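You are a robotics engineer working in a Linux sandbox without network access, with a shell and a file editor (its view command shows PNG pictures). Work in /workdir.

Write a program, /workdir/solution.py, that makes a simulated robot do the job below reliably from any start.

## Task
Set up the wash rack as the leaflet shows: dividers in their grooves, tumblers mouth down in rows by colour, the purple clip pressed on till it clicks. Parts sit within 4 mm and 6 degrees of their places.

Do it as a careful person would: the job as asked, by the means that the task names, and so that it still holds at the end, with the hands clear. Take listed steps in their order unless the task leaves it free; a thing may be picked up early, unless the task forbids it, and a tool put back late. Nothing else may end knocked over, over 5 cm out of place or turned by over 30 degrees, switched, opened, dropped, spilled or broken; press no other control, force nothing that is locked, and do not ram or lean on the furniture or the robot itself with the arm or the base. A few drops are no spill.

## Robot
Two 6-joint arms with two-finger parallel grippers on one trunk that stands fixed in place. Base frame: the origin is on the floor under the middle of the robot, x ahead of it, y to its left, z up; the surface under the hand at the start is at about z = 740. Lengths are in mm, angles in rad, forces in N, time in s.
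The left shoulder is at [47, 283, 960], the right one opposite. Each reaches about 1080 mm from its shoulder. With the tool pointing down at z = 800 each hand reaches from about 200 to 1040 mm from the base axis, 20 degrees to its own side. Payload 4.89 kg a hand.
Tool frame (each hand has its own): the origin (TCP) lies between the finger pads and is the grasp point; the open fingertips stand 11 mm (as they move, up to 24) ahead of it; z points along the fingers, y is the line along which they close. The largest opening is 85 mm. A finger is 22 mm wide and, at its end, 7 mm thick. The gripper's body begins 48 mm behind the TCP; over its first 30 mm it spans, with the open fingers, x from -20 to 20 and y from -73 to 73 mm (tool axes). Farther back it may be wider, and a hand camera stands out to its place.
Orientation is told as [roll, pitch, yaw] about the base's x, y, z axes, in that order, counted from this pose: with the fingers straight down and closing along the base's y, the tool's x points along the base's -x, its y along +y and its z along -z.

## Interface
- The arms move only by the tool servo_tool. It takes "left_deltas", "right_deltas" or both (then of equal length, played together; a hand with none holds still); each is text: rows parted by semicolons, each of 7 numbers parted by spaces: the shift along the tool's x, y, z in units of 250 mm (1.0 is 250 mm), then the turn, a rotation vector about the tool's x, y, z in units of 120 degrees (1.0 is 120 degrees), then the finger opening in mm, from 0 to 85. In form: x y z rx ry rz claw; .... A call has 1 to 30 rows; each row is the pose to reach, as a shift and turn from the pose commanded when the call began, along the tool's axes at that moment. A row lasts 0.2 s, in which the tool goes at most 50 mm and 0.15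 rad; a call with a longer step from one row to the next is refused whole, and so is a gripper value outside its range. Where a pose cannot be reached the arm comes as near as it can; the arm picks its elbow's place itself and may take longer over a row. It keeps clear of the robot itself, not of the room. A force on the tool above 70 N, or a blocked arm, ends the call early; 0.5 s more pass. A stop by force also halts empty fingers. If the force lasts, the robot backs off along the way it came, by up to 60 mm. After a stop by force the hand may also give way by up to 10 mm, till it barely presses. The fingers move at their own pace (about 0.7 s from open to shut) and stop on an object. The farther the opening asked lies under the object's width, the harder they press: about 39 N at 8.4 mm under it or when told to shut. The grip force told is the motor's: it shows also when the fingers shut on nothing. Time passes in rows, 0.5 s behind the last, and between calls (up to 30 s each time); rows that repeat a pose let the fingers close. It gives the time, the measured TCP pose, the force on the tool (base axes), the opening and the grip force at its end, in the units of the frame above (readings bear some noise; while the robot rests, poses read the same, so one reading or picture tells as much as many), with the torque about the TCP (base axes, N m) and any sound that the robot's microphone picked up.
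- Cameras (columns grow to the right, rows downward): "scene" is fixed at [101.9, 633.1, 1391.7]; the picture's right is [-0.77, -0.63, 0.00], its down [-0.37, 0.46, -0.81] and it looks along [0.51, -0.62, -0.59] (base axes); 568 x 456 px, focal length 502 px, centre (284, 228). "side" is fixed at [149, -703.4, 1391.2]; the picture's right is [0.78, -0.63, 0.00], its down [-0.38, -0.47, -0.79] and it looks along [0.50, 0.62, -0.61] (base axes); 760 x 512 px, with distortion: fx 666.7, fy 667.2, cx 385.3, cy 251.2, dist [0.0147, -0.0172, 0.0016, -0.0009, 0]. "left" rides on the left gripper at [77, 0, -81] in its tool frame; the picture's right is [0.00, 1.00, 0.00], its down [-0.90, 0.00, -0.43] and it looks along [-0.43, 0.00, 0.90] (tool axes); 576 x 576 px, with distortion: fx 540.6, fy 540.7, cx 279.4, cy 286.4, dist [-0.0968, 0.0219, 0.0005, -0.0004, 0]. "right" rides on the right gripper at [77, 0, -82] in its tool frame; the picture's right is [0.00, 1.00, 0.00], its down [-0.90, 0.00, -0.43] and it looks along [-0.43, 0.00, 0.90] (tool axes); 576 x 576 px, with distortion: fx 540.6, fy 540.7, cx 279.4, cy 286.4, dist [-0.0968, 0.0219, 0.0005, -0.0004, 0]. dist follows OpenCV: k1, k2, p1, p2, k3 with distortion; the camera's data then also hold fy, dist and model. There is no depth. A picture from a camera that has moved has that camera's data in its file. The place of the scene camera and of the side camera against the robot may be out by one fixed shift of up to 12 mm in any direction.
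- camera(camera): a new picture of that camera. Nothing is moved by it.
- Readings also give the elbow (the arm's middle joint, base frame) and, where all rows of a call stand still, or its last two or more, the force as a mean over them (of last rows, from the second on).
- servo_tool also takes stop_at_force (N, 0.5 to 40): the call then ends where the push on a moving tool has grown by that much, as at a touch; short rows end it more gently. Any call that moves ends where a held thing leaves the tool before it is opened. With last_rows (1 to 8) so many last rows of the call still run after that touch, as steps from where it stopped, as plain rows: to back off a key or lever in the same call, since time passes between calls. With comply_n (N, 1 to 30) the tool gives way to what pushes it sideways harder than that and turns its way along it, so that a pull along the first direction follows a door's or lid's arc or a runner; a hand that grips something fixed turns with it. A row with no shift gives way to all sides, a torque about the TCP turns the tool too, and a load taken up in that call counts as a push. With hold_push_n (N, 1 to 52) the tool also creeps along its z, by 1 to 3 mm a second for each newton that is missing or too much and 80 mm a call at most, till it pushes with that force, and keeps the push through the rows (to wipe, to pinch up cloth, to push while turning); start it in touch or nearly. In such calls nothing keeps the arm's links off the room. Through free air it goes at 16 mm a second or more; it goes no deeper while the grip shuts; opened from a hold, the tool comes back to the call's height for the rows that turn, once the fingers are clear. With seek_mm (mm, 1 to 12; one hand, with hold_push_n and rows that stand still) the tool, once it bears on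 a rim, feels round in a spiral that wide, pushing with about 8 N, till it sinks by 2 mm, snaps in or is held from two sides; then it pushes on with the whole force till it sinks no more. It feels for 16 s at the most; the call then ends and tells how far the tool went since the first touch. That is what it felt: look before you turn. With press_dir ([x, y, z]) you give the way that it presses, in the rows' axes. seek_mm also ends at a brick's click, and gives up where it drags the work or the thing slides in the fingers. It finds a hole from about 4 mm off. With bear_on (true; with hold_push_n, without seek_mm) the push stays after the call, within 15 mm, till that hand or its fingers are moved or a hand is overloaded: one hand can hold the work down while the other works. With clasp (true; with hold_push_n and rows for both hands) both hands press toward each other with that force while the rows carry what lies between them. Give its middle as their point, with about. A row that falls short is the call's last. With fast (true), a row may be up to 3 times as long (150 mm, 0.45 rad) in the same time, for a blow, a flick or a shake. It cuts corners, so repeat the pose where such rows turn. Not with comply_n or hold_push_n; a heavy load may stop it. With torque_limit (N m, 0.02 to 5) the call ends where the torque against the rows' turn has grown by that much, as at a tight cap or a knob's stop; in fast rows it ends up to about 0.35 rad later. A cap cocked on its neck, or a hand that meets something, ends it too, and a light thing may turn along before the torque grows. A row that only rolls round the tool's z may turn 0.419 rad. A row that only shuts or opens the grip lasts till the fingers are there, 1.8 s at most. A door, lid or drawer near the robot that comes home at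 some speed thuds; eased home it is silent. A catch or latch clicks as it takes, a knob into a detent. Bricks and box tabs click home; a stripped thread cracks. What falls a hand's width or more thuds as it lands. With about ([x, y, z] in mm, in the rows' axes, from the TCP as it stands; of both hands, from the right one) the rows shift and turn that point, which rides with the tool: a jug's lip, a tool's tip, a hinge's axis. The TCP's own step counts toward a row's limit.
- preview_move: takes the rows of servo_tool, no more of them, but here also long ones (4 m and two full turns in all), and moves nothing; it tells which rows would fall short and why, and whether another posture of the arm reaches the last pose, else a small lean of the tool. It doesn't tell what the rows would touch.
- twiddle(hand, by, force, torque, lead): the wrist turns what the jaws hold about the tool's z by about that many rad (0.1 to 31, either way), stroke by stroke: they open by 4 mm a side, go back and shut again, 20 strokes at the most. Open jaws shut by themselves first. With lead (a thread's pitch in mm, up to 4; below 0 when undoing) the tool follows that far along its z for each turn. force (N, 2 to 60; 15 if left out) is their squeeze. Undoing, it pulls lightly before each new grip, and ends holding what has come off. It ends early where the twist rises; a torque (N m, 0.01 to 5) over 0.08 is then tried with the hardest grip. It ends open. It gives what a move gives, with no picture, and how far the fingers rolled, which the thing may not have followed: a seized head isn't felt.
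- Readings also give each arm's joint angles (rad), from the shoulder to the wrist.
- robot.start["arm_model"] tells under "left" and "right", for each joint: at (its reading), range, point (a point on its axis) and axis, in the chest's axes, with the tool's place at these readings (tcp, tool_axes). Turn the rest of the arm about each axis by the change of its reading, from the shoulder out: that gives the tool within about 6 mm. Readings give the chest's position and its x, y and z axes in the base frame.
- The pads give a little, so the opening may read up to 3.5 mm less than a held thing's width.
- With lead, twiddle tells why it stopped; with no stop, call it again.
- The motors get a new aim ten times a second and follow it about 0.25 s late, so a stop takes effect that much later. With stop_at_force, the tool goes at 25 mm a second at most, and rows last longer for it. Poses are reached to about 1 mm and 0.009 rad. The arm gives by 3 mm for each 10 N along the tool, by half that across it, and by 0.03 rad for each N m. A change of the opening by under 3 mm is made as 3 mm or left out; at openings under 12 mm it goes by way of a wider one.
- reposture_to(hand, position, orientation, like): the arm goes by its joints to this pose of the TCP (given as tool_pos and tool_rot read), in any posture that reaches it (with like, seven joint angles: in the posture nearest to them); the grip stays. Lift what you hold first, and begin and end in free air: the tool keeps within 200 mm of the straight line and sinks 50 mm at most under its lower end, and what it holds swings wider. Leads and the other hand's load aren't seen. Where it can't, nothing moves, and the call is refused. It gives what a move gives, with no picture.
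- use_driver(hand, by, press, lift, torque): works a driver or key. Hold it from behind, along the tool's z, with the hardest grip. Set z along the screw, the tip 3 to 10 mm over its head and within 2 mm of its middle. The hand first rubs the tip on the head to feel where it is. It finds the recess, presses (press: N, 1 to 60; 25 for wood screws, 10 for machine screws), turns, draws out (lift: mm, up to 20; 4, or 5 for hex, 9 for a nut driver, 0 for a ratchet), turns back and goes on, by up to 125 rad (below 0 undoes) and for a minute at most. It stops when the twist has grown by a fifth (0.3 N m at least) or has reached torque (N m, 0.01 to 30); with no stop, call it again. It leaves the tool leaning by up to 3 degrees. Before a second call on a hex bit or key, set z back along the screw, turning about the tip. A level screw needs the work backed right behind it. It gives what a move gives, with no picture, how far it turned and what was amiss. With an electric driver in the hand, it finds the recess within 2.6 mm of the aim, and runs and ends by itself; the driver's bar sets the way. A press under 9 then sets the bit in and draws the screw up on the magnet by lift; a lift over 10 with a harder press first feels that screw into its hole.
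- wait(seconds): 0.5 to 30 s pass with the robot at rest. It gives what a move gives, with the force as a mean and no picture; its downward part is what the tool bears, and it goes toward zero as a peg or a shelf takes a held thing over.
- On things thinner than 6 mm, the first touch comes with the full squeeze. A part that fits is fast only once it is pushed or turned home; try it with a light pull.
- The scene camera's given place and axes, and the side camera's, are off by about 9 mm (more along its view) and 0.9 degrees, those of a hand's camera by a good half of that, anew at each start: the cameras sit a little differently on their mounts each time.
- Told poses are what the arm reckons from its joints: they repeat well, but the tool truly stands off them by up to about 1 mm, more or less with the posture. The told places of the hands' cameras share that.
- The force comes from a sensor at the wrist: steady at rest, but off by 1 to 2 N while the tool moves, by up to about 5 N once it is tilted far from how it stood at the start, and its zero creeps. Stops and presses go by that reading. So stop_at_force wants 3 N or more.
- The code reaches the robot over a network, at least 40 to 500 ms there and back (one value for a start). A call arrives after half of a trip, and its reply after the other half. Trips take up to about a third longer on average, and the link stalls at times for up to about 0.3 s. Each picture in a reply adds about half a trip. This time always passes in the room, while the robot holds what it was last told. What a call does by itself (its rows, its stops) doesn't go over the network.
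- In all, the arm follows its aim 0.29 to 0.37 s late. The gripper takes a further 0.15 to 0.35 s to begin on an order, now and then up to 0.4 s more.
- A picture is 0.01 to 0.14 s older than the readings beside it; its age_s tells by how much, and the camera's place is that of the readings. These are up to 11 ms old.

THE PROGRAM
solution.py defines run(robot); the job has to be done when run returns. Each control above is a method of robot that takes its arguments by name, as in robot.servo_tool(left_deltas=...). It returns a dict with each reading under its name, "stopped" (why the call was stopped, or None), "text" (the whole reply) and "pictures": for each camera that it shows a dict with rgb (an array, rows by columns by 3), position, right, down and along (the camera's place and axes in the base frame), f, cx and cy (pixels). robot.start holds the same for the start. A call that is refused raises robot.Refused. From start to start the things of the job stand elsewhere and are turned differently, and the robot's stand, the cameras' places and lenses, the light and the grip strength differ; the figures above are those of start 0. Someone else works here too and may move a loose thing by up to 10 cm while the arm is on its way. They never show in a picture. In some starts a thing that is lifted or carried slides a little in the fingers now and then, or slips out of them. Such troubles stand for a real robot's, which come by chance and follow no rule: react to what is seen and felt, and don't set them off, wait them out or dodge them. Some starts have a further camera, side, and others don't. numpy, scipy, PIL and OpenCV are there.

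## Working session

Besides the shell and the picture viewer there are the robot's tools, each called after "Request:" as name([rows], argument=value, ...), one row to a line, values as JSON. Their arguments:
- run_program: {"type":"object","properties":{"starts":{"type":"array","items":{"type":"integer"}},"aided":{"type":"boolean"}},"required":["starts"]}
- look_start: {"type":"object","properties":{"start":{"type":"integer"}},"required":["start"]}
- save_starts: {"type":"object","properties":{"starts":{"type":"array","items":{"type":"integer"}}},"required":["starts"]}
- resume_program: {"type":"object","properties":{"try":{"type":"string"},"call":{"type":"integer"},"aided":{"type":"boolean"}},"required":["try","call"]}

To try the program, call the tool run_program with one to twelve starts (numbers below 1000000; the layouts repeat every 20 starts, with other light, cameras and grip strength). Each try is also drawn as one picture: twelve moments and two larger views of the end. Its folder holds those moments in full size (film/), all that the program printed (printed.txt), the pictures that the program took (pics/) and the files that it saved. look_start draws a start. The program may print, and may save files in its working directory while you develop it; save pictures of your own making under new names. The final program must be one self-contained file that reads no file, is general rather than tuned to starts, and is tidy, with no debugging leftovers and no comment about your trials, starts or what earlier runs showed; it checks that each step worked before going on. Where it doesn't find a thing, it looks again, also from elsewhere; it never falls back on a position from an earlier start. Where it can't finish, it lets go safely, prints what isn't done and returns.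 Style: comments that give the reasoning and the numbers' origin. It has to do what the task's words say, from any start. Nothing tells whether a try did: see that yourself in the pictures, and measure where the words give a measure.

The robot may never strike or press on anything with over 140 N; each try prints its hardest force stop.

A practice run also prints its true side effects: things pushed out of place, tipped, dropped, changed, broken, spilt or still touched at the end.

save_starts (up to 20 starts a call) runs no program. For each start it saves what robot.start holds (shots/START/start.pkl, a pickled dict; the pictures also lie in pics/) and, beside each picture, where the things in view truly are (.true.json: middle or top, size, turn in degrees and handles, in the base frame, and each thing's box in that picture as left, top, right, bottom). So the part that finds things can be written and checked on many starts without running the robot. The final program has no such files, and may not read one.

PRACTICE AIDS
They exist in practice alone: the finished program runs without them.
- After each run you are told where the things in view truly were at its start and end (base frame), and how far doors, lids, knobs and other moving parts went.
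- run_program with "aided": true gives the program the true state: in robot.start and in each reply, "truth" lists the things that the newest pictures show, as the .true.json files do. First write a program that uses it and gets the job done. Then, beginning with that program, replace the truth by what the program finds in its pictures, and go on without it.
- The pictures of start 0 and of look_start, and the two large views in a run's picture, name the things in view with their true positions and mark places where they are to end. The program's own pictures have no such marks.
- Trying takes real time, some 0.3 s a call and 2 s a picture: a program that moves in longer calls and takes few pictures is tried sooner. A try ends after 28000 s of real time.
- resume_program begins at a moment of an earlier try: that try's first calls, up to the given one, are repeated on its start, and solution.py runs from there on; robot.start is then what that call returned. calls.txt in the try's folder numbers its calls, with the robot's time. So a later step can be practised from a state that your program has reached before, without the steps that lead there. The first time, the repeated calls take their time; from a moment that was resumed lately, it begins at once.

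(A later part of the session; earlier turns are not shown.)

```bash
cd /workdir && wc -l src/*.py && cat build.py && cat src/a_head.py
```

```text
  254 src/a_head.py
  479 src/b_vision.py
  243 src/c_motion.py
  448 src/d_job.py
 1424 total
import sys,glob,pickle
# build.py [final | resume RUN START CALL | extra.py ...]
src=''.join(open(f).read() for f in sorted(glob.glob('/workdir/src/*.py'))); A=sys.argv[1:]
if A[:1]==['resume']:
    S=pickle.load(open('/workdir/runs/%03d_start%s/states.pkl'%(int(A[1]),A[2]),'rb'))[int(A[3])]; S['n']=int(A[3])
    src+='\nRESUME = '+repr(S)+'\n'; A=A[4:]
if A!=['final']:
    src+='\n\n'+''.join(open(f).read() for f in A)+open('/workdir/tmp/hook.py').read()
open('/workdir/solution.py','w').write(src)
import collections
import copy
import functools
import itertools

import cv2
import numpy as np
from scipy.spatial.transform import Rotation

EX, EY, EZ = np.eye(3)

RACK_HALF, RACK_WALL, RACK_HEIGHT, RACK_FLOOR = 109.0, 6.0, 62.0, 5.7
GRID_PITCH, GRID_HOLE = 15.75, 9.7
GROOVE = 35.0
NUB = 24.0
TABLE_GUESS = 740.0

CAMERA_AT = np.array([76.8, 0.0, -81.6])
CAMERA_TILT = np.radians(25.45)
MOUNT_SPREAD = np.array([4, 4, 7, 8, 8, 8.0])

HUES = {"red": (-22, 20, 0.25), "orange": (-64, -24, 0.40), "yellow": (-100, -70, 0.42),
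        "green": (-175, -125, 0.15), "blue": (105, 150, 0.20), "purple": (45, 88, 0.25)}


def unit(v):
    return np.asarray(v, float) / np.linalg.norm(v)


def turn(axis, angle):
    return Rotation.from_rotvec(unit(axis) * angle).as_matrix()


class Pose:
    """A rigid frame: origin p and axes R (as columns)."""

    def __init__(self, p=(0, 0, 0), R=np.eye(3)):
        self.p, self.R = np.array(p, float), np.array(R, float)

    def __mul__(self, other):
        return Pose(self(other.p), self.R @ other.R)

    def __call__(self, points):
        return np.asarray(points, float) @ self.R.T + self.p

    def inv(self):
        return Pose(-self.R.T @ self.p, self.R.T)

    def shifted(self, by):
        return Pose(self.p + by, self.R)

    def nudged(self, step):
        """Moved along (mm) and about (mrad) its own axes."""
        return self * Pose(step[:3], Rotation.from_rotvec(np.asarray(step[3:]) / 1000).as_matrix())

    def gap_to(self, other):
        """Distance (mm) and angle (rad) to another pose."""
        return np.linalg.norm(other.p - self.p), Rotation.from_matrix(self.R.T @ other.R).magnitude()


MOUNT = Pose(CAMERA_AT, turn(EY, -CAMERA_TILT) @ np.array([EY, -EX, EZ]).T)


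def box(x0, x1, y0, y1, z0, z1):
    return np.array(list(itertools.product((x0, x1), (y0, y1), (z0, z1))), float)


def cone(profile):
    angles = np.linspace(0, 2 * np.pi, 48, endpoint=False)
    return np.array([(r * np.cos(a), r * np.sin(a), z) for z, r in profile for a in angles])


TUMBLER_HEIGHT, MOUTH_RADIUS, FOOT_RADIUS = 86.0, 28.75, 21.67
DIVIDER_HALF, DIVIDER_HEIGHT, STAND_FLOOR = 101.5, 52.0, 6.5
CLIP_HALF = 18.0
ON_LEVEL = np.array([10, 10, 0, 0, 0, 100.0])
FREE = np.array([10, 10, 10, 200, 200, 200.0])


DOWN = np.diag([-1.0, 1.0, -1.0])


def hand_axes(yaw, lean=0.0):
    """Tool axes for a yaw and a lean about the closing line; with a positive lean the camera is on the low side."""
    return turn(EZ, yaw) @ turn(EY, -lean) @ DOWN


def tip_reach(gap):
    """How far the fingertips stand ahead of the TCP: 11 mm open, 24 mm shut, on the arc of the links."""
    return float(np.interp(gap, [0, 20, 40, 55, 70, 85], [24.2, 24.0, 22.3, 19.8, 16.2, 11.0]))


def spins(count):
    return [Pose(R=turn(EZ, 2 * np.pi * k / count)) for k in range(count)]


class Block:
    """An obstacle: a box between two corners of its frame, its sides padded by a radius that may taper upwards."""

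    def __init__(self, pose, low, high, radii=(0, 0)):
        self.back, self.radii = pose.inv(), radii
        self.middle, self.half = np.add(low, high) / 2, np.abs(np.subtract(high, low)) / 2

    def distance(self, points):
        local = self.back(points) - self.middle
        beyond = np.abs(local) - self.half
        radius = np.interp(local[:, 2], [-self.half[2], self.half[2]], self.radii)
        aside = np.hypot(*beyond[:, :2].clip(0).T) - radius
        return np.hypot(aside.clip(0), beyond[:, 2].clip(0))

    def hides(self, points, eye):
        """Which points lie more than 3 mm behind the block as seen from the eye."""
        half = self.half + 0.95 * np.mean(self.radii) * np.array([1, 1, 0])
        eye = self.back(eye) - self.middle
        rays = self.back(points) - self.middle - eye + 1e-9
        a, b = (-half - eye) / rays, (half - eye) / rays
        enters, leaves = np.minimum(a, b).max(1), np.maximum(a, b).min(1)
        return (enters < leaves) & (enters < 1 - 3 / np.linalg.norm(rays, axis=1))


def rack_blocks(rack):
    inner = RACK_HALF - RACK_WALL
    return ([Block(rack * spin, (inner, -RACK_HALF, 0), (RACK_HALF, RACK_HALF, RACK_HEIGHT)) for spin in spins(4)]
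            + [Block(rack, (inner, y - 3.5, RACK_HEIGHT), (RACK_HALF, y + 3.5, RACK_HEIGHT + 6)) for y in (-NUB, NUB)]
            + [Block(rack, (-inner, -inner, 0), (inner, inner, RACK_FLOOR))])


def stand_blocks(slot):
    """The strip of the stand under a divider with this pose, and the lugs that hold it."""
    return [Block(slot, (-95, -25, -STAND_FLOOR), (95, 25, 0)),
            *(Block(slot, (69 * side, -8, 0), (85 * side, 8, 15)) for side in (-1, 1))]


class Grasp:
    """A tool pose in a part's frame, given by where the middle of the fingertips' ends comes when they are shut."""

    def __init__(self, tips, axes, width, play, cost=0.0):
        self.pose = Pose(tips - tip_reach(width) * axes[:, 2], axes)
        self.width, self.opening, self.cost = width, width + play, cost


def leaning_grasp(lowest, yaw, lean, width, play, cost=0.0):
    """A grasp from above whose pads lie across the part's z axis and reach down to the height lowest."""
    axes = hand_axes(yaw, lean)
    pad = (lowest + 11 * (np.cos(lean) + abs(np.sin(lean)))) * EZ
    return Grasp(pad + 11 * axes[:, 2], axes, width, play, cost)


class Part:
    """A part, with the pose in which it was last seen."""

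    def __init__(self, colour, pose=None):
        self.colour, self.pose, self.standing = colour, pose, False
        self.points = np.vstack(self.solid)
        self.middle = (self.points.min(0) + self.points.max(0)) / 2

    @property
    def centre(self):
        return self.pose(self.middle)

    @property
    def upright(self):
        return self.pose.R[2, 2] > 0.97

    def block(self):
        return Block(self.pose, self.points.min(0), self.points.max(0))

    def turned(self, pose, rotation):
        """The pose turned about the part's middle and its own axes."""
        return pose * Pose(self.middle, rotation) * Pose(-self.middle)

    def resting(self, spot, axes):
        """The pose with these axes in which the part's middle is over a spot and its lowest point level with it."""
        lowest = ((self.points - self.middle) @ axes[2]).min()
        return Pose(spot - lowest * EZ, axes) * Pose(-self.middle)


class Tumbler(Part):
    """Origin in the middle of the mouth, z towards the foot."""
    solid = [cone([(0, MOUTH_RADIUS), (76, 22.65), (TUMBLER_HEIGHT, FOOT_RADIUS)])]
    probe = cone([(2, MOUTH_RADIUS - 1), (TUMBLER_HEIGHT - 2, FOOT_RADIUS - 1)])[::3]
    name, spacing, view_distance, least_area = "tumbler", 2.5, 300, 900
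    symmetry, lookalikes = spins(24), [np.eye(3), turn(EX, np.pi)]
    hover, entered, slack, force, proud = 86, 0, 12, 4, 0
    shifts = [(0, 0, 0), (2.5, 0, 0), (-2.5, 0, 0), (0, 2.5, 0), (0, -2.5, 0)]
    lying = turn(EY, -np.pi / 2 - np.arctan(6.1 / 76))

    def block(self):
        return Block(self.pose, (0, 0, 0), (0, 0, TUMBLER_HEIGHT), (MOUTH_RADIUS, FOOT_RADIUS))

    def grasps(self, pose):
        up = pose.R[2]
        if up[2] > 0.97:
            return [leaning_grasp(TUMBLER_HEIGHT - 26, yaw, lean, 47, play, (25 - play) / 10) for play in (25, 12)
                    for lean in np.radians([0, -10, 10, -20, 20, -28, 28, -36]) for yaw in np.radians(np.arange(0, 360, 15))]
        level = np.arctan2(up[1], up[0]) + np.array([0, np.pi])
        return [leaning_grasp(lowest, yaw, lean, width, 20, cost)
                for lean in np.radians(np.arange(-150, 151, 7.5)) for yaw in level
                for lowest, width, cost in ((TUMBLER_HEIGHT - 26, 47, 0.3), (40, 50, 0), (20, 53, 1))]


class Divider(Part):
    """Origin in the middle of the lower edge, x along it, z up; blue ones are notched above, yellow ones below."""
    probe = np.array([(x, 0, z) for x in np.linspace(-100, 100, 12) for z in (1.5, 26, 50.5)])
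    name, spacing, view_distance, least_area = "divider", 1.5, 370, 500
    symmetry, lookalikes = spins(2), [np.eye(3), turn(EX, np.pi)]
    hover, entered, slack, force, proud = 68, 44, 9, 6, 0
    shifts = [(x, 0, 0) for x in (0, 2.5, -2.5, 5, -5)]

    def __init__(self, colour, pose=None):
        end, inner, outer = DIVIDER_HALF, GROOVE - 2.75, GROOVE + 2.75
        tab = [(outer, 20), (outer, 47.5), (outer + 3, 52), (end - 2, 52), (end, 50), (end, 20)]
        halves = [[(end - 2, 0), (end, 2), (end, 26)], [(inner, 20), (inner, 47.5), (inner - 3, 52)]]
        shapes = [tab, [(-x, z) for x, z in tab], *(half + [(-x, z) for x, z in half] for half in halves)]
        self.solid = [np.array([(x, y, z if colour == "blue" else DIVIDER_HEIGHT - z) for x, z in shape for y in (-2, 2)])
                      for shape in shapes]
        super().__init__(colour, pose)

    def grasps(self, pose):
        """By the faces over the upper edge, best in the middle and deep."""
        return [Grasp([x, 0, DIVIDER_HEIGHT - depth], hand_axes(yaw, lean), 4, play,
                      abs(x) / 25 + (30 - depth) / 8 + (24 - play) / 8 + 3 * abs(lean))
                for x in (0, -15, 15, -55, 55, -70, 70, -82, 82) for depth in (30, 20, 13) for play in (24, 13)
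                for yaw in (0, np.pi) for lean in (0, -0.25, 0.25)]


class Clip(Part):
    """Origin at the bottom of the slot, y along the slot, z towards the back."""
    solid = [np.vstack([box(-6, 6, -18.7, 18.7, 0, 17.2), box(-5.2, 5.2, -19.5, 19.5, 0, 17.2),
                        box(-5.2, 5.2, -18.7, 18.7, 0, CLIP_HALF)]),
             *(np.vstack([box(3.25, 6.7, -20, 20, -15.8, 0), box(5.5, 6.7, -20, 20, -CLIP_HALF, 0)]) * [side, 1, 1]
               for side in (-1, 1))]
    probe = np.array(list(itertools.product((-5.5, 5.5), (-18.5, 0, 18.5), (-17, 0, 17))))
    name, spacing, view_distance, least_area = "clip", 1.0, 200, 250
    symmetry = spins(2)
    hover, entered, slack, force, proud = 27, 0, 6, 8, 5
    shifts = [(0, 0, 0), (2, 0, 0), (-2, 0, 0), (0, 3.5, 0), (0, -3.5, 0)]
    lookalikes = [turn(EX, k * np.pi / 2) for k in range(4)]
    lying = turn(EY, -np.pi / 2)

    def grasps(self, pose):
        up = pose.R[2]
        leans, yaws = np.radians(np.arange(-157.5, 158, 7.5)), (0, np.pi)
        if abs(up[0]) > 0.8:
            grasps = []
            for axes in (hand_axes(yaw, lean) for lean in leans for yaw in yaws):
                edge = axes[:, 0] * np.sign(axes[:, 0] @ up + 1e-6)
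                corner = -5 * up + (6 - 8 * edge[2] - 8 * axes[2, 2] * (axes[2, 2] > 0)) * EZ
                grasps.append(Grasp(corner + 11 * edge, axes, 39.5, 20))
            return grasps
        return ([leaning_grasp(-6, yaw + np.pi / 2, lean, 13, 22) for lean in leans for yaw in yaws]
                + [leaning_grasp(2, yaw, lean, 39.5, 20, 2) for lean in leans for yaw in yaws])
```

```bash
cd /workdir && cat src/b_vision.py
```

```text
def sample(image, uv):
    uv = np.asarray(uv, np.float32)
    flat = uv.reshape(-1, 2)
    rows = -(-len(flat) // 1000)
    grid = np.resize(flat, (rows, 1000, 2))
    out = cv2.remap(image, grid[..., 0], grid[..., 1], cv2.INTER_LINEAR, borderMode=cv2.BORDER_REPLICATE)
    return out.reshape(rows * 1000, -1)[:len(flat)].reshape(uv.shape[:-1] + image.shape[2:])


def log_chroma(rgb):
    log = np.log(cv2.GaussianBlur(rgb, (0, 0), 0.8) + 6)
    return np.dstack([log[..., 0] - log[..., 1], log[..., 2] - log[..., 1]])


class View:
    def __init__(self, picture, neutral=None, fix=np.zeros(6), gap=None):
        self.rgb = picture["rgb"].astype(np.float32)
        self.size = np.array(self.rgb.shape[1::-1])
        axes = np.array([picture["right"], picture["down"], picture["along"]], float).T
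        self.told = Pose(picture["position"], Rotation.from_matrix(axes).as_matrix())
        self.f = np.array([picture["f"], picture.get("fy") or picture["f"]], float)
        self.centre = np.array([picture["cx"], picture["cy"]], float)
        self.dist = np.zeros(5) if picture.get("dist") is None else np.array(picture["dist"], float)
        chroma = log_chroma(self.rgb)
        self.neutral = np.median(chroma, axis=(0, 1)) if neutral is None else neutral
        self.chroma = chroma - self.neutral.astype(np.float32)
        hue = np.degrees(np.arctan2(self.chroma[..., 1], self.chroma[..., 0]))
        strength = np.linalg.norm(self.chroma, axis=2)
        self.gap, self.blocks = gap, []
        self.correct(fix)
        self.masks = {name: cv2.medianBlur(((hue > lo) & (hue < hi) & (strength > least)).astype(np.uint8), 3)
                      .astype(np.float32) for name, (lo, hi, least) in HUES.items()}
        self.coloured = cv2.dilate(cv2.morphologyEx(sum(self.masks.values()), cv2.MORPH_OPEN, np.ones((3, 3))),
                                   np.ones((7, 7)))

    def correct(self, fix):
        """Applies the camera's mounting error, and blanks out the fingers as they appear from there."""
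        self.pose = self.told.nudged(fix)
        self.tool = self.told * MOUNT.inv()
        self.fingers = np.zeros(self.rgb.shape[:2], np.float32)
        if self.gap is not None:
            inner, tip = self.gap / 2, tip_reach(self.gap)
            for side, part in itertools.product((-1, 1), (box(-11.5, 11.5, inner - 0.5, inner + 9, tip - 40, tip + 0.5),
                                                          box(-11.5, 11.5, inner, inner + 14, tip - 40, tip - 6),
                                                          box(-20, 20, inner, inner + 32, tip - 60, tip - 38))):
                uv = self.project(self.tool(part * [1, side, 1]))
                cv2.fillConvexPoly(self.fingers, cv2.convexHull(np.round(uv).astype(np.int32)), 1)

    def pixels(self, local):
        xy = local[..., :2] / np.maximum(local[..., 2:], 1.0)
        x, y = xy[..., 0], xy[..., 1]
        k1, k2, p1, p2, k3 = self.dist
        r2 = np.minimum(x * x + y * y, 1.5)
        gain = 1 + r2 * (k1 + r2 * (k2 + r2 * k3))
        return np.stack([x * gain + 2 * p1 * x * y + p2 * (r2 + 2 * x * x),
                         y * gain + p1 * (r2 + 2 * y * y) + 2 * p2 * x * y], -1) * self.f + self.centre

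    def project(self, points):
        return self.pixels((np.asarray(points, float) - self.pose.p) @ self.pose.R)

    def rays(self, uv):
        seen = (np.asarray(uv, float).reshape(-1, 2) - self.centre) / self.f
        xy = cv2.undistortPoints(seen[:, None], np.eye(3), self.dist)[:, 0]
        return np.c_[xy, np.ones(len(xy))] @ self.pose.R.T

    def on_level(self, uv, z):
        rays = self.rays(uv)
        return self.pose.p + rays * ((z - self.pose.p[2]) / np.minimum(rays[:, 2:], -1e-3))

    def shows(self, uv, margin=3):
        return ((uv > margin) & (uv < self.size - 1 - margin)).all(-1) & (sample(self.fingers, uv) < 0.01)

    def normals(self, points, along):
        step = self.project(points + along) - self.project(points)
        return np.c_[step[:, 1], -step[:, 0]] / np.linalg.norm(step, axis=1, keepdims=True).clip(1e-9)

    def strongest_edge(self, uv, normal, reach):
        """Offset along each normal of the strongest step within reach, and whether there is a clear one."""
        steps = np.arange(-reach - 1, reach + 1.01, 0.5)
        profile = sample(self.rgb, uv[:, None] + normal[:, None] * steps[:, None])
        slope = np.linalg.norm(profile[:, 3:] - profile[:, :-3], axis=2)
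        slope = slope[:, 1:] + slope[:, :-1]
        best = slope.argmax(1)
        at = best.clip(1, slope.shape[1] - 2)
        a, b, c = (slope[np.arange(len(uv)), at + k] for k in (-1, 0, 1))
        offset = steps[at + 2] + 0.25 * (c - a) / np.maximum(2 * b - a - c, 1e-3)
        return offset, (best == at) & (b > 16)


def rack_edges(rack, view, with_floor):
    """Points on those edges of the rack (its own frame) that the camera sees against something farther off."""
    eye = rack.inv()(view.pose.p)
    points, along, on_rim = [], [], []
    for axis, side in itertools.product((0, 1), (-1, 1)):
        out, run = np.eye(3)[axis] * side, np.eye(3)[1 - axis]
        groups = []
        spread = np.linspace(-98, 98, 50)[:, None] * run + RACK_HEIGHT * EZ
        if eye @ out < RACK_HALF:
            groups.append((spread + RACK_HALF * out, True))
        if eye @ out > RACK_HALF - RACK_WALL:
            groups.append((spread + (RACK_HALF - RACK_WALL) * out, True))
        if with_floor:
            holes = (np.arange(-6, 6) + 0.5) * GRID_PITCH
            a, b = np.meshgrid(holes + GRID_HOLE / 2, np.r_[holes - 2, holes + 2])
            floor = a.reshape(-1, 1) * out + b.reshape(-1, 1) * run + RACK_FLOOR * EZ
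            at_rim = floor + (eye - floor) * (RACK_HEIGHT - RACK_FLOOR) / (eye[2] - RACK_FLOOR)
            groups.append((floor[(floor @ out < eye @ out) & (np.abs(at_rim[:, :2]).max(1) < 98)], False))
        for group, rim in groups:
            points.append(group)
            along.append(np.tile(run, (len(group), 1)))
            on_rim.append(np.full(len(group), rim))
    return np.vstack(points), np.vstack(along), np.concatenate(on_rim)


def match_rack(rack, view, reach_mm, with_floor):
    points, along, on_rim = rack_edges(rack, view, with_floor)
    uv = view.project(rack(points))
    free = view.shows(uv, 6) & (sample(view.coloured, uv) < 0.01)
    points, along, on_rim, uv = points[free], along[free], on_rim[free], uv[free]
    if not len(uv):
        return points, uv, uv, on_rim, on_rim
    normal = view.normals(rack(points), along @ rack.R.T)
    reach = max(2, round(reach_mm * view.f[0] / np.linalg.norm(rack(RACK_HEIGHT * EZ) - view.pose.p)))
    offset, clear = view.strongest_edge(uv, normal, reach)
    return points[clear], (uv + normal * offset[:, None])[clear], normal[clear], on_rim[clear], on_rim


def solve(residual, spreads, scale=0.4, worth=1.0, start=None):
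    """Robust Gauss-Newton from zero; each unknown is expected within its spread, and is fixed where that is 0."""
    spreads = np.asarray(spreads, float)
    free = np.flatnonzero(spreads)
    x = np.zeros(len(spreads)) if start is None else np.array(start, float)
    for _ in range(3):
        r = residual(x)
        jac = np.array([(residual(x + 0.01 * np.eye(len(x))[k]) - r) / 0.01 for k in free]).T
        step = np.zeros(len(free))
        for width in np.array([16, 8, 4, 2, 1, 1, 1]) * scale:
            weight = worth / (1 + ((r + jac @ step) / width) ** 2)
            prior = 1 / spreads[free] ** 2
            step = -np.linalg.solve((jac.T * weight) @ jac + np.diag(prior), (jac.T * weight) @ r + prior * x[free])
        x[free] += step
    return x


def misfit_of(pose, views, matches):
    """Pixels between a posed thing's edge points and the edges matched to them, across those edges."""
    return np.concatenate([((view.project(pose(m[0])) - m[1]) * m[2]).sum(1) for view, m in zip(views, matches)])


def rack_agreement(rack, view):
    """The share of the rim and of the floor's grid in sight that lies on edges of the picture, whichever is less."""
    match = match_rack(rack, view, 1.5, True)
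    good = np.abs(misfit_of(rack, [view], [match])) < 1.2
    rim = good[match[3]].sum() / max(match[4].sum(), 40)
    floor = (good[~match[3]].sum() + 30) / ((~match[4]).sum() + 30)
    return min(rim, 1.2 * floor)


def fit_rack(rack, view, reaches=(3, 2, 1.5, 1.2), height_free=False):
    """The pose nearby that puts the rack's edges on the picture's, and how well the rim agrees then."""
    for reach in reaches:
        match = match_rack(rack, view, reach, reach < 3)
        if match[3].sum() < 20:
            return rack, 0.0
        rack = rack.nudged(solve(lambda x: misfit_of(rack.nudged(x), [view], [match]), [10, 10, 10 * height_free, 0, 0, 50]))
    return rack, rack_agreement(rack, view)


def rack_candidates(view, table, around, radius, yaws=np.radians(np.arange(0, 90, 1.5)), count=4):
    """Squares of the rim's size that the picture shows at the rim's height, the best first."""
    cell = 1.5
    ticks = np.arange(-radius - RACK_HALF - 10, radius + RACK_HALF + 10, cell)
    outer, inner = round(RACK_HALF / cell), round((RACK_HALF - RACK_WALL) / cell)
    middle = (outer + inner) // 2
    log = np.log(cv2.GaussianBlur(view.rgb, (0, 0), 0.7).mean(2) + 10)
    beige = np.clip(view.chroma @ np.float32([0.5, -0.87]), 0, 0.25) * (view.coloured < 0.5)
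    image = np.dstack([log, beige.astype(np.float32)])
    found = []
    for yaw in yaws:
        frame = Pose([around[0], around[1], table], turn(EZ, yaw))
        corners = np.linspace(0, len(ticks) - 1, 33) * cell + ticks[0]
        coarse = view.project(frame(np.dstack(np.meshgrid(corners, corners) + (np.full((33, 33), RACK_HEIGHT),))))
        at = np.linspace(0, 32, len(ticks), dtype=np.float32)
        uv = cv2.remap(coarse.astype(np.float32), *np.meshgrid(at, at), cv2.INTER_LINEAR)
        flat = cv2.remap(image, uv, None, cv2.INTER_LINEAR)
        seen = 1 - cv2.remap(view.fingers, uv, None, cv2.INTER_LINEAR, borderValue=1)
        score = 0
        for axis in (0, 1):
            line = (1, 2 * inner) if axis == 1 else (2 * inner, 1)
            step = np.abs(np.roll(flat, 1, axis) - np.roll(flat, -1, axis))
            edge = cv2.blur(np.minimum(step[..., 0] / 0.25 + step[..., 1] / 0.15, 1) * seen, line)
            tint = cv2.blur(flat[..., 1] * seen, line) / 0.2
            for side in (-1, 1):
                wall = (np.roll(edge, side * outer, axis) + np.roll(edge, side * inner, axis)
                        + np.roll(tint, side * middle, axis) - np.roll(tint, side * (outer + 4), axis))
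                score = score + np.sqrt(np.maximum(wall, 0))
        score = score[outer + 4:-outer - 4, outer + 4:-outer - 4]
        row, col = np.unravel_index(score.argmax(), score.shape)
        found.append((score.max(), Pose(frame([ticks[col + outer + 4], ticks[row + outer + 4], 0]), frame.R)))
    return [pose for _, pose in sorted(found, key=lambda item: -item[0])[:count]]


def find_rack(view, table, around, radius, height_free=False):
    fits = [fit_rack(pose, view, height_free=height_free) for pose in rack_candidates(view, table, around, radius)]
    return max(fits, key=lambda fit: fit[1])


def facing_like(rack, known):
    """The rack's rim looks the same every quarter turn: takes the turn nearest to a known pose."""
    return min((rack * Pose(R=turn(EZ, k * np.pi / 2)) for k in range(4)), key=lambda pose: pose.gap_to(known)[1])


def match_fingers(views):
    """Finds four edges of each open finger; gives their misfit as a function of the camera's mounting error."""
    edges = [((-11, 42.7, -12), (-11, 42.7, 5)), ((-6, 42.8, 11), (6, 42.8, 11)),
             ((9.7, 44, 9.7), (9.7, 48.5, 9.7)), ((11, 44.1, -12), (11, 44.1, 5))]
    points = np.vstack([np.linspace(a, b, 10) * [1, side, 1] for side in (-1, 1) for a, b in edges])
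    along = np.repeat([unit(np.subtract(b, a)) * [1, side, 1] for side in (-1, 1) for a, b in edges], 10, 0)
    view = copy.copy(views[0])
    view.rgb, view.pose = np.mean([each.rgb for each in views], 0), MOUNT
    normal, found = view.normals(points, along), view.project(points)
    log = np.log(view.rgb.mean(2) + 10)
    shifts = np.dstack(np.meshgrid(*[np.arange(-70.0, 71)] * 2)).reshape(-1, 1, 2)
    for finger in (slice(0, 40), slice(40, 80)):
        outline, across = found[finger][:30], normal[finger][:30]
        outward = 1.5 * across * np.sign(((outline - found[finger].mean(0)) * across).sum(1, keepdims=True))
        contrast = sample(log, outline + shifts + outward) - sample(log, outline + shifts - outward)
        found[finger] += shifts[np.minimum(contrast, 0.4).mean(1).argmax()]
    clear = np.ones(len(points), bool)

    def misfit(fix):
        return ((view.pixels(MOUNT.nudged(fix).inv()(points)) - found) * normal).sum(1)[clear]
    fix = solve(misfit, MOUNT_SPREAD, 3, 0.5)
    for reach in (4, 2):
        view.pose = MOUNT.nudged(fix)
        offset, clear = view.strongest_edge(view.project(points), normal, reach)
        found = view.project(points) + normal * offset[:, None]
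        fix = solve(misfit, MOUNT_SPREAD, 0.4, 0.5, fix)
    return fix, misfit


def calibrate(views, rack):
    """Mounting error of a hand camera and the rack's pose, from views of the rack at several yaws."""
    fix, finger_misfit = match_fingers(views)

    def joint_fit(matches, fix, rack, scale):
        def misfit(x):
            moved = rack.nudged(x[6:])
            return np.concatenate([finger_misfit(x[:6])] + [
                ((view.pixels((view.told.nudged(x[:6]).inv() * moved)(m[0])) - m[1]) * m[2]).sum(1) for view, m in matches])
        worth = np.concatenate([np.full(len(finger_misfit(fix)), 0.5)] + [np.where(m[3], 0.2, 0.1) for _, m in matches])
        x = solve(misfit, np.r_[MOUNT_SPREAD, 30, 30, 30, 0, 0, 100], scale, worth, np.r_[fix, np.zeros(6)])
        return x[:6], rack.nudged(x[6:])

    # The first view is a close one, which shows too little of the rim to find the rack by itself.
    matches = []
    for view in views[1:]:
        view.correct(fix)
        own, agree = find_rack(view, rack.p[2], rack.p, 20, True)
        if agree > 0.5:
            matches.append((view, match_rack(facing_like(own, rack), view, 1.5, True)))
    if len(matches) < 3:
        return None
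    for scale in (1.5, 0.6, 0.4, 0.4):
        fix, rack = joint_fit(matches, fix, rack, scale)
        for view in views:
            view.correct(fix)
        matches = [(view, match_rack(rack, view, 1.5, True)) for view in views]
    return (fix, rack) if all(rack_agreement(rack, view) > 0.6 for view in views[1:]) else None


def nub_scores(rack, views):
    """For each of the four walls, how much paler the places of the two nubs are than the rim beside them."""
    scores = np.zeros(4)
    for k, view in itertools.product(range(4), views):
        wall = rack * Pose(R=turn(EZ, k * np.pi / 2))
        for side in (-1, 1):
            mid = RACK_HALF - RACK_WALL / 2
            uv = view.project(wall([[mid, side * (NUB + 1), RACK_HEIGHT + 4], [mid, side * (NUB + 22), RACK_HEIGHT],
                                    [mid, side * 4, RACK_HEIGHT]]))
            if view.shows(uv).all():
                beige = sample(view.chroma, uv) @ [0.5, -0.87]
                light = np.log(sample(view.rgb, uv).mean(1) + 6)
                scores[k] += beige[1:].mean() - beige[0] + 0.5 * (light[0] - light[1:].mean())
    return scores


def outline(solid, pose, view, spacing):
    """Points (in the solid's frame) along the outline that the camera sees, with outward normals in the picture."""
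    hulls, edges = [], []
    for piece in solid:
        local = view.pose.inv()(pose(piece))
        flat = (1000 * local[:, :2] / local[:, 2:].clip(5)).astype(np.float32)
        ring = cv2.convexHull(flat, returnPoints=False)[:, 0]
        hulls.append(flat[ring])
        a, run = piece[ring], piece[np.roll(ring, -1)] - piece[ring]
        length = np.linalg.norm(run, axis=1)
        ends = np.cumsum(length)
        walked = np.arange(spacing / 2, ends[-1], spacing)
        k = np.searchsorted(ends, walked)
        along = run[k] / length[k, None]
        edges.append((a[k] + along * (walked - ends[k] + length[k])[:, None], along))
    points, along = (np.vstack(column) for column in zip(*edges))
    normal = view.normals(pose(points), 0.1 * along @ pose.R.T)
    local = view.pose.inv()(pose(points))
    beyond = 1000 * local[:, :2] / local[:, 2:].clip(5) + 2 * normal
    free = local[:, 2] > 30
    if len(solid) > 1:
        free &= [all(cv2.pointPolygonTest(hull, tuple(point), False) < 0 for hull in hulls) for point in beyond]
    return points[free], normal[free]


def match_outline(part, pose, view, reach_mm, keep=None):
    """Where the part's colour ends next to each outline point; also how many of the points are in sight."""
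    points, normal = outline(part.solid, pose, view, part.spacing)
    uv = view.project(pose(points))
    free = view.shows(uv, 5) & view.shows(uv + 4 * normal, 2)
    if keep is not None:
        free &= keep(points)
    for block in view.blocks:
        free &= ~block.hides(pose(points), view.pose.p)
    points, normal, uv = points[free], normal[free], uv[free]
    if not len(uv):
        return points, uv, normal, 0
    reach = max(3, round(reach_mm * view.f[0] / np.linalg.norm(pose.p - view.pose.p)))
    steps = np.arange(-reach - 2, reach + 3)
    line = uv[:, None] + normal[:, None] * steps[:, None]
    inside = sample(view.masks[part.colour], line) > 0.5
    ends = inside[:, :-3] & inside[:, 1:-2] & ~inside[:, 2:-1] & ~inside[:, 3:] & view.shows(line[:, 3:], 1)
    nearest = np.where(ends, np.abs(steps[1:-2] + 0.5), np.inf).argmin(1)
    rough = uv + normal * ((steps[1:-2][nearest] + 0.5) * ends.any(1))[:, None]
    offset, clear = view.strongest_edge(rough, normal, 3)
    good = clear & (ends.any(1) | inside[:, reach])
    return points[good], (rough + normal * offset[:, None])[good], normal[good], len(uv)


def fit_part(part, pose, views, spreads, reaches=(8, 4, 2), keep=None, axes=np.eye(3)):
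    """Fits a part's outline to its colour, free along and about the given axes as far as the spreads allow.

    Gives the pose and the share of the outline in sight that agrees.
    """
    frame = Pose(pose(part.middle), axes)
    inner, x, agree = frame.inv() * pose, np.zeros(6), 0.0
    for reach in reaches:
        matches = [match_outline(part, frame.nudged(x) * inner, view, reach, keep) for view in views]
        if sum(len(m[0]) for m in matches) < 10:
            return pose, 0.0

        def misfit(x):
            return misfit_of(frame.nudged(x) * inner, views, matches)
        x = solve(misfit, spreads, 0.7, 0.3, x)
        agree = (np.abs(misfit(x)) < 1.8).sum() / sum(m[3] for m in matches)
    return frame.nudged(x) * inner, agree


def above(height):
    return lambda points: points[:, 2] > height


def blobs(view, colour, least):
    """The pixels (column, row) of each patch of a colour, largest first."""
    count, labels, stats, _ = cv2.connectedComponentsWithStats((view.masks[colour] * (1 - view.fingers)).astype(np.uint8))
    order = 1 + np.argsort(-stats[1:, cv2.CC_STAT_AREA])
    return [np.argwhere(labels == k)[:, ::-1] for k in order if stats[k, cv2.CC_STAT_AREA] >= least]


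def distinct(fits, apart):
    """Of fits (pose, agreement) closer together than apart, the best one each; the best first."""
    kept = []
    for pose, agree in sorted(fits, key=lambda fit: -fit[1]):
        if all(np.linalg.norm(pose.p - other.p) > apart for other, _ in kept):
            kept.append((pose, agree))
    return kept


def standing_tumblers(part, view, level):
    """Tumblers standing on a level: places where the whole outline is filled with the colour, fitted to its edge."""
    mask = view.masks[part.colour]
    rows, cols = np.nonzero(cv2.erode(mask, np.ones((9, 9)))[::4, ::4])
    if not len(rows):
        return []
    places = view.on_level(4.0 * np.c_[cols, rows], level + TUMBLER_HEIGHT - 5)
    places = np.unique(np.round(places[np.linalg.norm(places - view.pose.p, axis=1) < 900] / 3) * 3, axis=0)
    places[:, 2] = level
    probe = part.probe * [0.93, 0.93, 1]
    uv = view.project(places[:, None] + probe)
    seen = view.shows(uv)
    own = sample(mask, uv) * seen
    hidden = np.maximum(~seen, sample(view.coloured, uv)) * (1 - own)
    hidden[:, len(probe) // 2:] *= 0.5
    score = (own + 0.7 * hidden).mean(1)
    fits = []
    while len(score) and score.max() > 0.8:
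        place = places[score > score.max() - 0.01]
        place = place[np.linalg.norm(place - place[0], axis=1) < 12].mean(0)
        fits.append(fit_part(part, Pose(place), [view], ON_LEVEL * [1, 1, 0, 0, 0, 0]))
        score[np.linalg.norm(places - place, axis=1) < 20] = 0
    return distinct([fit for fit in fits if fit[1] > 0.45], 45)


def standing_dividers(part, view, level):
    """Dividers standing on edge on a level, seen from above: long thin patches of the colour."""
    fits = []
    for uv in blobs(view, part.colour, 150):
        flat = view.on_level(uv, level + 0.75 * DIVIDER_HEIGHT)[:, :2]
        middle = flat.mean(0)
        along = np.linalg.svd(flat - middle, full_matrices=False)[2][0]
        run = (flat - middle) @ along
        if 100 < np.ptp(run) < 280:
            axes = turn(EZ, np.arctan2(along[1], along[0]))
            for centre in (run.min() + DIVIDER_HALF, run.max() - DIVIDER_HALF):
                start = Pose([*middle + centre * along, level], axes)
                fits.append(fit_part(part, start, [view], ON_LEVEL, (14, 8, 4, 2), above(40), axes))
    return distinct([fit for fit in fits if fit[1] > 0.45], 25)


def blank_out(view, colour, parts):
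    """Takes parts whose poses are known out of a colour's mask, so that only unknown ones are left in it."""
    for part in parts:
        if part.colour == colour:
            known = np.zeros(view.rgb.shape[:2], np.uint8)
            uv = view.project(part.pose(part.points)).clip(-2000, 2000)
            cv2.fillConvexPoly(known, cv2.convexHull(np.round(uv).astype(np.int32)), 1)
            view.masks[colour] *= 1 - cv2.dilate(known, np.ones((5, 5)))


def patch_near(view, part, point):
    """The pixels of the part's colour that lie where it could be if it touched the ray through a point."""
    size = np.linalg.norm(np.ptp(part.points, axis=0)) * view.f[0] / np.linalg.norm(point - view.pose.p)
    aim = view.project(point)
    patches = [uv for uv in blobs(view, part.colour, 60) if np.linalg.norm(uv - aim, axis=1).min() < size / 2 + 60]
    if not patches:
        return None
    main = patches[0]
    return np.vstack([uv for uv in patches if len(uv) > len(main) / 6
                      and np.linalg.norm(uv - main.mean(0), axis=1).max() < 0.8 * size or uv is main])


def search_pose(part, views, around):
    """A part's pose in any attitude near a point, from views out of several directions, with its agreement.

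    A swarm of poses is bred towards those whose probe points fall on the part's colour in every view and span
    its whole patch. The best is then fitted to the outline, in each of the attitudes that look nearly the same.
    """
    patches = [patch_near(view, part, around) for view in views]
    if any(uv is None for uv in patches):
        return None, 0.0
    across = [np.eye(3) - np.outer(ray, ray) for view, uv in zip(views, patches) for ray in [unit(view.rays(uv.mean(0))[0])]]
    around = np.linalg.solve(sum(across), sum(plane @ view.pose.p for plane, view in zip(across, views)))
    compass = np.array([spin.R[:2, 0] for spin in spins(12)]).T
    clues = []
    for view, uv in zip(views, patches):
        scale = np.linalg.norm(around - view.pose.p) / view.f[0]
        away = scale * cv2.distanceTransform((view.masks[part.colour] < 0.5).astype(np.uint8), cv2.DIST_L2, 5)
        hidden = np.pad(np.maximum(view.fingers, view.coloured)[1:-1, 1:-1], 1, constant_values=1) > 0.5
        clues.append((view, np.where(hidden, away.clip(0, 3), np.sqrt(3 * away).clip(0, away)).astype(np.float32),
                      np.percentile(uv @ compass, 99.5, axis=0), scale))

    def cost(points):
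        total = 0
        for view, penalty, extent, scale in clues:
            uv = view.project(points)
            total = total + sample(penalty, uv).mean(1) + np.log1p(scale * (extent - (uv @ compass).max(1)).clip(0)).mean(1)
        return total
    random, half = np.random.default_rng(0), np.ptp(part.points, axis=0) / 2
    swing = 20 / (20 + np.linalg.norm(np.cross(np.eye(3), half), axis=1))
    fits = []
    while len(fits) < 4 * len(part.lookalikes) and max((agree for _, agree in fits), default=0) < 0.8:
        places = around + random.normal(size=(4000, 3)) * half.max() / 8
        turns = Rotation.from_quat(random.normal(size=(4000, 4)))
        for width in np.geomspace(1, 0.05, 18):
            points = np.einsum("nij,kj->nki", turns.as_matrix(), part.probe - part.middle) + places[:, None]
            parents = np.tile(np.argsort(cost(points))[:40], 25)
            noise = random.normal(size=(len(parents), 6)) * width * (np.arange(len(parents)) >= 40)[:, None]
            places = places[parents] + noise[:, :3] * (3 + half.max() / 10)
            turns = turns[parents] * Rotation.from_rotvec(noise[:, 3:] * swing)
        best = Pose(places[0], turns[0].as_matrix()) * Pose(-part.middle)
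        fits += [fit_part(part, part.turned(best, flip), views, FREE, (6, 4, 2.5, 1.5)) for flip in part.lookalikes]
    return max(fits, key=lambda fit: fit[1])
```

```bash
cd /workdir && cat src/c_motion.py
```

```text
UPPER_AND_FOREARM, WRIST_ASIDE, WRIST_LINK, WRIST_TO_TCP = 817.0, 134.0, 100.0, 242.0
SPIN_LIMIT = 3.054 - 0.1
CLEAR_HEIGHT = 106.0
LET_GO = 12.0


class Trouble(Exception):
    """A step did not go as planned; the step is begun anew from a fresh look."""


class Mislaid(Trouble):
    """A part is not where it was thought to be; it is to be looked for near a point."""

    def __init__(self, part, near, what):
        super().__init__(f"the {part.colour} {part.name} {what}")
        self.part, self.near = part, near


@functools.lru_cache
def hand_points(opening, width):
    """The hand as points in the tool frame while it shuts from an opening to a width, and the room to leave around each."""
    inner, tip = opening / 2, tip_reach(width)
    boxes = [((63, -15, -115), (98, 15, -83), 5), ((-55, -20, -120), (-30, 20, -82), 5),
             ((-20, -45, -100), (20, 45, -48), 3), ((-30, -30, -190), (30, 30, -100), 10)]
    for side in (-1, 1):
        boxes += [((-11, side * inner, tip - 6), (11, side * (inner + 7), tip), 0),
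                  ((-11, side * inner, tip - 38), (11, side * (inner + 12), tip - 6), 0),
                  ((-20, side * inner, -80), (20, side * (inner / 2 + 52), tip - 44), 2)]
    points = np.array([(*point, pad) for low, high, pad in boxes for point in itertools.product(
        *(np.linspace(a, b, 2 + int(abs(b - a) / (5.6 + 2 * pad))) for a, b in zip(low, high)))])
    return points[:, :3], points[:, 3]


def way_in(pose):
    """The steepest way up that stays in the plane of the pads: along it the open hand comes and goes."""
    closing = pose.R[:, 1]
    return unit(EZ - closing * closing[2] - 0.01 * pose.R[:, 2])


class Arm:
    def __init__(self, robot, name):
        self.robot, self.name = robot, name
        self.side = 1 if name == "left" else -1
        self.base = np.add(robot.start["chest position"], robot.start["arm_model"][name]["point"][0])
        self.fix, self.neutral = np.zeros(6), None
        self.opening, self.table = 85.0, TABLE_GUESS
        self.rest = Pose((450, 500 * self.side, 1100), DOWN)
        self.part = self.grasp = self.held = None
        self.read(robot.start)

    def read(self, reply):
        self.reply = reply
        self.pose = Pose(reply[self.name + "_tool_pos"],
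                         Rotation.from_euler("xyz", reply[self.name + "_tool_rot"]).as_matrix() @ DOWN)
        self.force = np.array(reply[self.name + "_force"], float)
        self.gap = float(reply[self.name + "_finger_gap"])

    def posture(self, pose):
        """For a tool pose: reach to spare (mm), the last joint's angle, the arm's heading and the wrist's joints."""
        z = pose.R[:, 2]
        wrist = pose.p - WRIST_TO_TCP * z
        out = wrist - self.base
        heading = np.arctan2(out[1], out[0]) + self.side * np.arcsin(min(1, WRIST_ASIDE / np.hypot(*out[:2])))
        across = np.array([-np.sin(heading), np.cos(heading), 0])
        link = unit(np.cross(z, across))
        bend = wrist - WRIST_LINK * link
        end = bend + self.side * WRIST_ASIDE * across
        stretch = np.linalg.norm(end - self.base)
        spare = min(UPPER_AND_FOREARM - stretch, stretch - 220, 1000 * (0.9 - abs(z @ across)))
        spin = np.arctan2(np.cross(link, pose.R[:, 0]) @ z, -link @ pose.R[:, 0])
        return spare, spin, heading, np.array([wrist, bend, end])

    def reaches(self, *poses, spare=8):
        return all(p[0] > spare and abs(p[1]) < SPIN_LIMIT for p in map(self.posture, poses))

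    def swing_and_yaw(self, pose):
        """A tool's attitude as a swing from straight down and a yaw, the yaw counted as the last joint winds."""
        z = pose.R[:, 2]
        axis = np.cross(-EZ, z)
        swing = axis / max(np.linalg.norm(axis), 1e-9) * np.arccos(np.clip(-z[2], -1, 1))
        level = Rotation.from_rotvec(-swing).as_matrix() @ pose.R @ DOWN
        _, spin, heading, _ = self.posture(pose)
        yaw = np.arctan2(level[1, 0], level[0, 0])
        return np.r_[swing, yaw + 2 * np.pi * round((spin + heading - yaw) / (2 * np.pi))]

    def line(self, start, goal, step):
        """Poses from start to goal, a row apart, eased at both ends."""
        a, b = self.swing_and_yaw(start), self.swing_and_yaw(goal)
        rows = max(np.linalg.norm(goal.p - start.p) / step, (np.linalg.norm((b - a)[:3]) + abs(b - a)[3]) / 0.14)
        count = max(1, int(np.ceil(rows)))
        pace = np.ones(count) if count < 2 else np.r_[0.5, np.ones(count - 1), 0.5]
        poses = []
        for share in np.cumsum(pace) / pace.sum():
            mix = a + (b - a) * share
            poses.append(Pose(start.p + (goal.p - start.p) * share,
                              Rotation.from_rotvec(mix[:3]).as_matrix() @ hand_axes(mix[3])))
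        return poses

    def play(self, poses, **options):
        """Runs poses as rows, 28 a call; tells why it was stopped, or None."""
        for first in range(0, len(poses), 28):
            back = (poses[first - 1] if first else self.pose).inv()
            rows = []
            for pose in poses[first:first + 28]:
                delta = back * pose
                numbers = [*delta.p / 250, *Rotation.from_matrix(delta.R).as_rotvec() / np.radians(120), self.opening]
                rows.append(" ".join(f"{number:.5f}" for number in numbers))
            self.read(self.robot.servo_tool(**{self.name + "_deltas": "; ".join(rows)}, **options))
            stopped = self.reply["stopped"]
            if self.part and (self.gap < 0.8 * self.grasp.width - 2 or "left the tool" in (stopped or "")):
                part, self.part = self.part, None
                raise Mislaid(part, self.pose.p, "slipped out of the hand")
            if stopped:
                return stopped
        return None

    def move(self, *goals, step=40):
        """Through free air along straight lines."""
        for _ in range(2):
            poses = []
            for goal in goals:
                poses += self.line(poses[-1] if poses else self.pose, goal, step)
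            stopped = self.play(poses + poses[-1:])
            if stopped:
                raise Trouble(f"the {self.name} hand was {stopped}")
            goals = goals[-1:]
            if self.pose.gap_to(goals[0])[0] < 5:
                return
        raise Trouble(f"the {self.name} hand fell short of its goal")

    def settle(self, goal):
        """Moves there and trims what the first move leaves over."""
        for _ in range(3):
            self.move(goal, step=25)
            distance, angle = self.pose.gap_to(goal)
            if distance < 0.7 and angle < 0.007:
                break

    def feel(self, goal, force, step=5):
        """Goes slowly towards the goal; tells whether it was stopped by a touch."""
        return self.play(self.line(self.pose, goal, step), stop_at_force=force) is not None

    def grip(self, opening):
        self.opening = float(opening)
        self.play([self.pose] * 3)

    def release(self):
        """Opens just enough to free the part and draws back from it."""
        self.part = None
        self.grip(self.grasp.width + LET_GO)
        self.move(self.pose.shifted(45 * way_in(self.pose)), step=15)

    def look(self, anchored=True):
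        picture = self.robot.camera(camera=self.name)["pictures"][self.name]
        view = View(picture, self.neutral, self.fix, self.gap)
        if anchored:
            view.told = view.told.shifted(self.pose.p - view.tool.p)
            view.correct(self.fix)
        return view

    def eye_pose(self, target, distance, axes):
        """The tool pose with these axes at which the camera has the target in the middle of its picture."""
        return Pose(target - axes @ (MOUNT.p + distance * MOUNT.R[:, 2]), axes)

    def viewpoint(self, target, distance, yaw):
        """As eye_pose for a hand pointing down, but leant outwards as far as the arm's reach asks for."""
        out = unit((target - self.base) * [1, 1, 0])
        for lean in np.radians(np.arange(0, 50, 5)):
            pose = self.eye_pose(target, distance, turn(np.cross(out, EZ), lean) @ hand_axes(yaw))
            if self.reaches(pose, spare=15):
                return pose
        return None

    def heading_to(self, point):
        return self.posture(Pose(point, DOWN))[2]

    def lifted(self, *poses):
        """The poses raised where need be, so that hand and load clear all on the table in any of their attitudes."""
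        points = hand_points(0, 0)[0]
        if self.part:
            points = np.vstack([points, self.held(self.part.points)])
        hanging = max(-(points @ pose.R[2]).min() for pose in [poses[0], *self.line(poses[0], poses[-1], 100)])
        return [pose.shifted(max(0, self.table + CLEAR_HEIGHT + hanging - pose.p[2]) * EZ) for pose in poses]

    def travel(self, goal, opening=None):
        """Straight up, across and down to the goal; the fingers change their opening only when they are up."""
        start, end = self.lifted(self.pose, goal)
        stops = [start] if start.p[2] > self.pose.p[2] + 2 else []
        if opening not in (None, self.opening):
            if stops:
                self.move(stops.pop())
            self.opening = opening
        self.move(*stops, *[end] * int(end.p[2] > goal.p[2] + 2), goal, step=30 if self.part else 40)


class Planner:
    """Chooses how an arm takes and sets down a part among obstacles."""

    def __init__(self, arm, blocks):
        self.arm, self.blocks, self.known = arm, blocks, {}

    def strain(self, pose, opening, width):
        """How awkward a working pose is; infinite where it is out of reach or the hand would touch something."""
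        key = (*np.round(pose.p, 1), *np.round(pose.R, 2).flat, opening, width)
            self.known[key] = self.judge(pose, opening, width)

    def judge(self, pose, opening, width):
        _, spin, heading, joints = self.arm.posture(pose)
        z = pose.R[:, 2]
        inward = max(0, -z[0] * np.cos(heading) - z[1] * np.sin(heading))
        points, pads = hand_points(opening, width)
        points, pads = np.vstack([pose(points), joints]), np.r_[pads, 65, 65, 65]
        if inward > 0.45 or (points[:, 2] - pads).min() < self.arm.table or not self.arm.reaches(pose, pose.shifted(105 * EZ)):
            return np.inf
        low = points[:, 2] - pads < self.arm.table + 150
        points, pads = points[low], pads[low]
        points, pads = np.vstack([points, points[pads == 0] + 30 * way_in(pose)]), np.r_[pads, pads[pads == 0]]
        strain = (spin / np.pi) ** 2 + 6 * (1 + z[2]) + 4 * inward
        for block in self.blocks:
            if len(points) and block.distance(points[::25]).min() < 70:
                room = (block.distance(points) - pads).min()
                if room < 1:
                    return np.inf
                strain += 3 * np.exp(-room / 4)
        return strain

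    def carry(self, part, pose, goals):
        """The least strain with which a part gets from a pose to one of the goals, that grasp and that goal; or None."""
        picks = sorted(((grasp.cost + self.strain(pose * grasp.pose, grasp.opening, grasp.width), grasp)
                        for grasp in part.grasps(pose)), key=lambda pick: pick[0])
        least, best = np.inf, None
        for cost, grasp in picks:
            if cost >= least:
                break
            for goal in goals:
                total = cost + self.strain(goal * grasp.pose, grasp.width + LET_GO, grasp.width)
                if total < least:
                    least, best = total, (total, grasp, goal)
        return best
```

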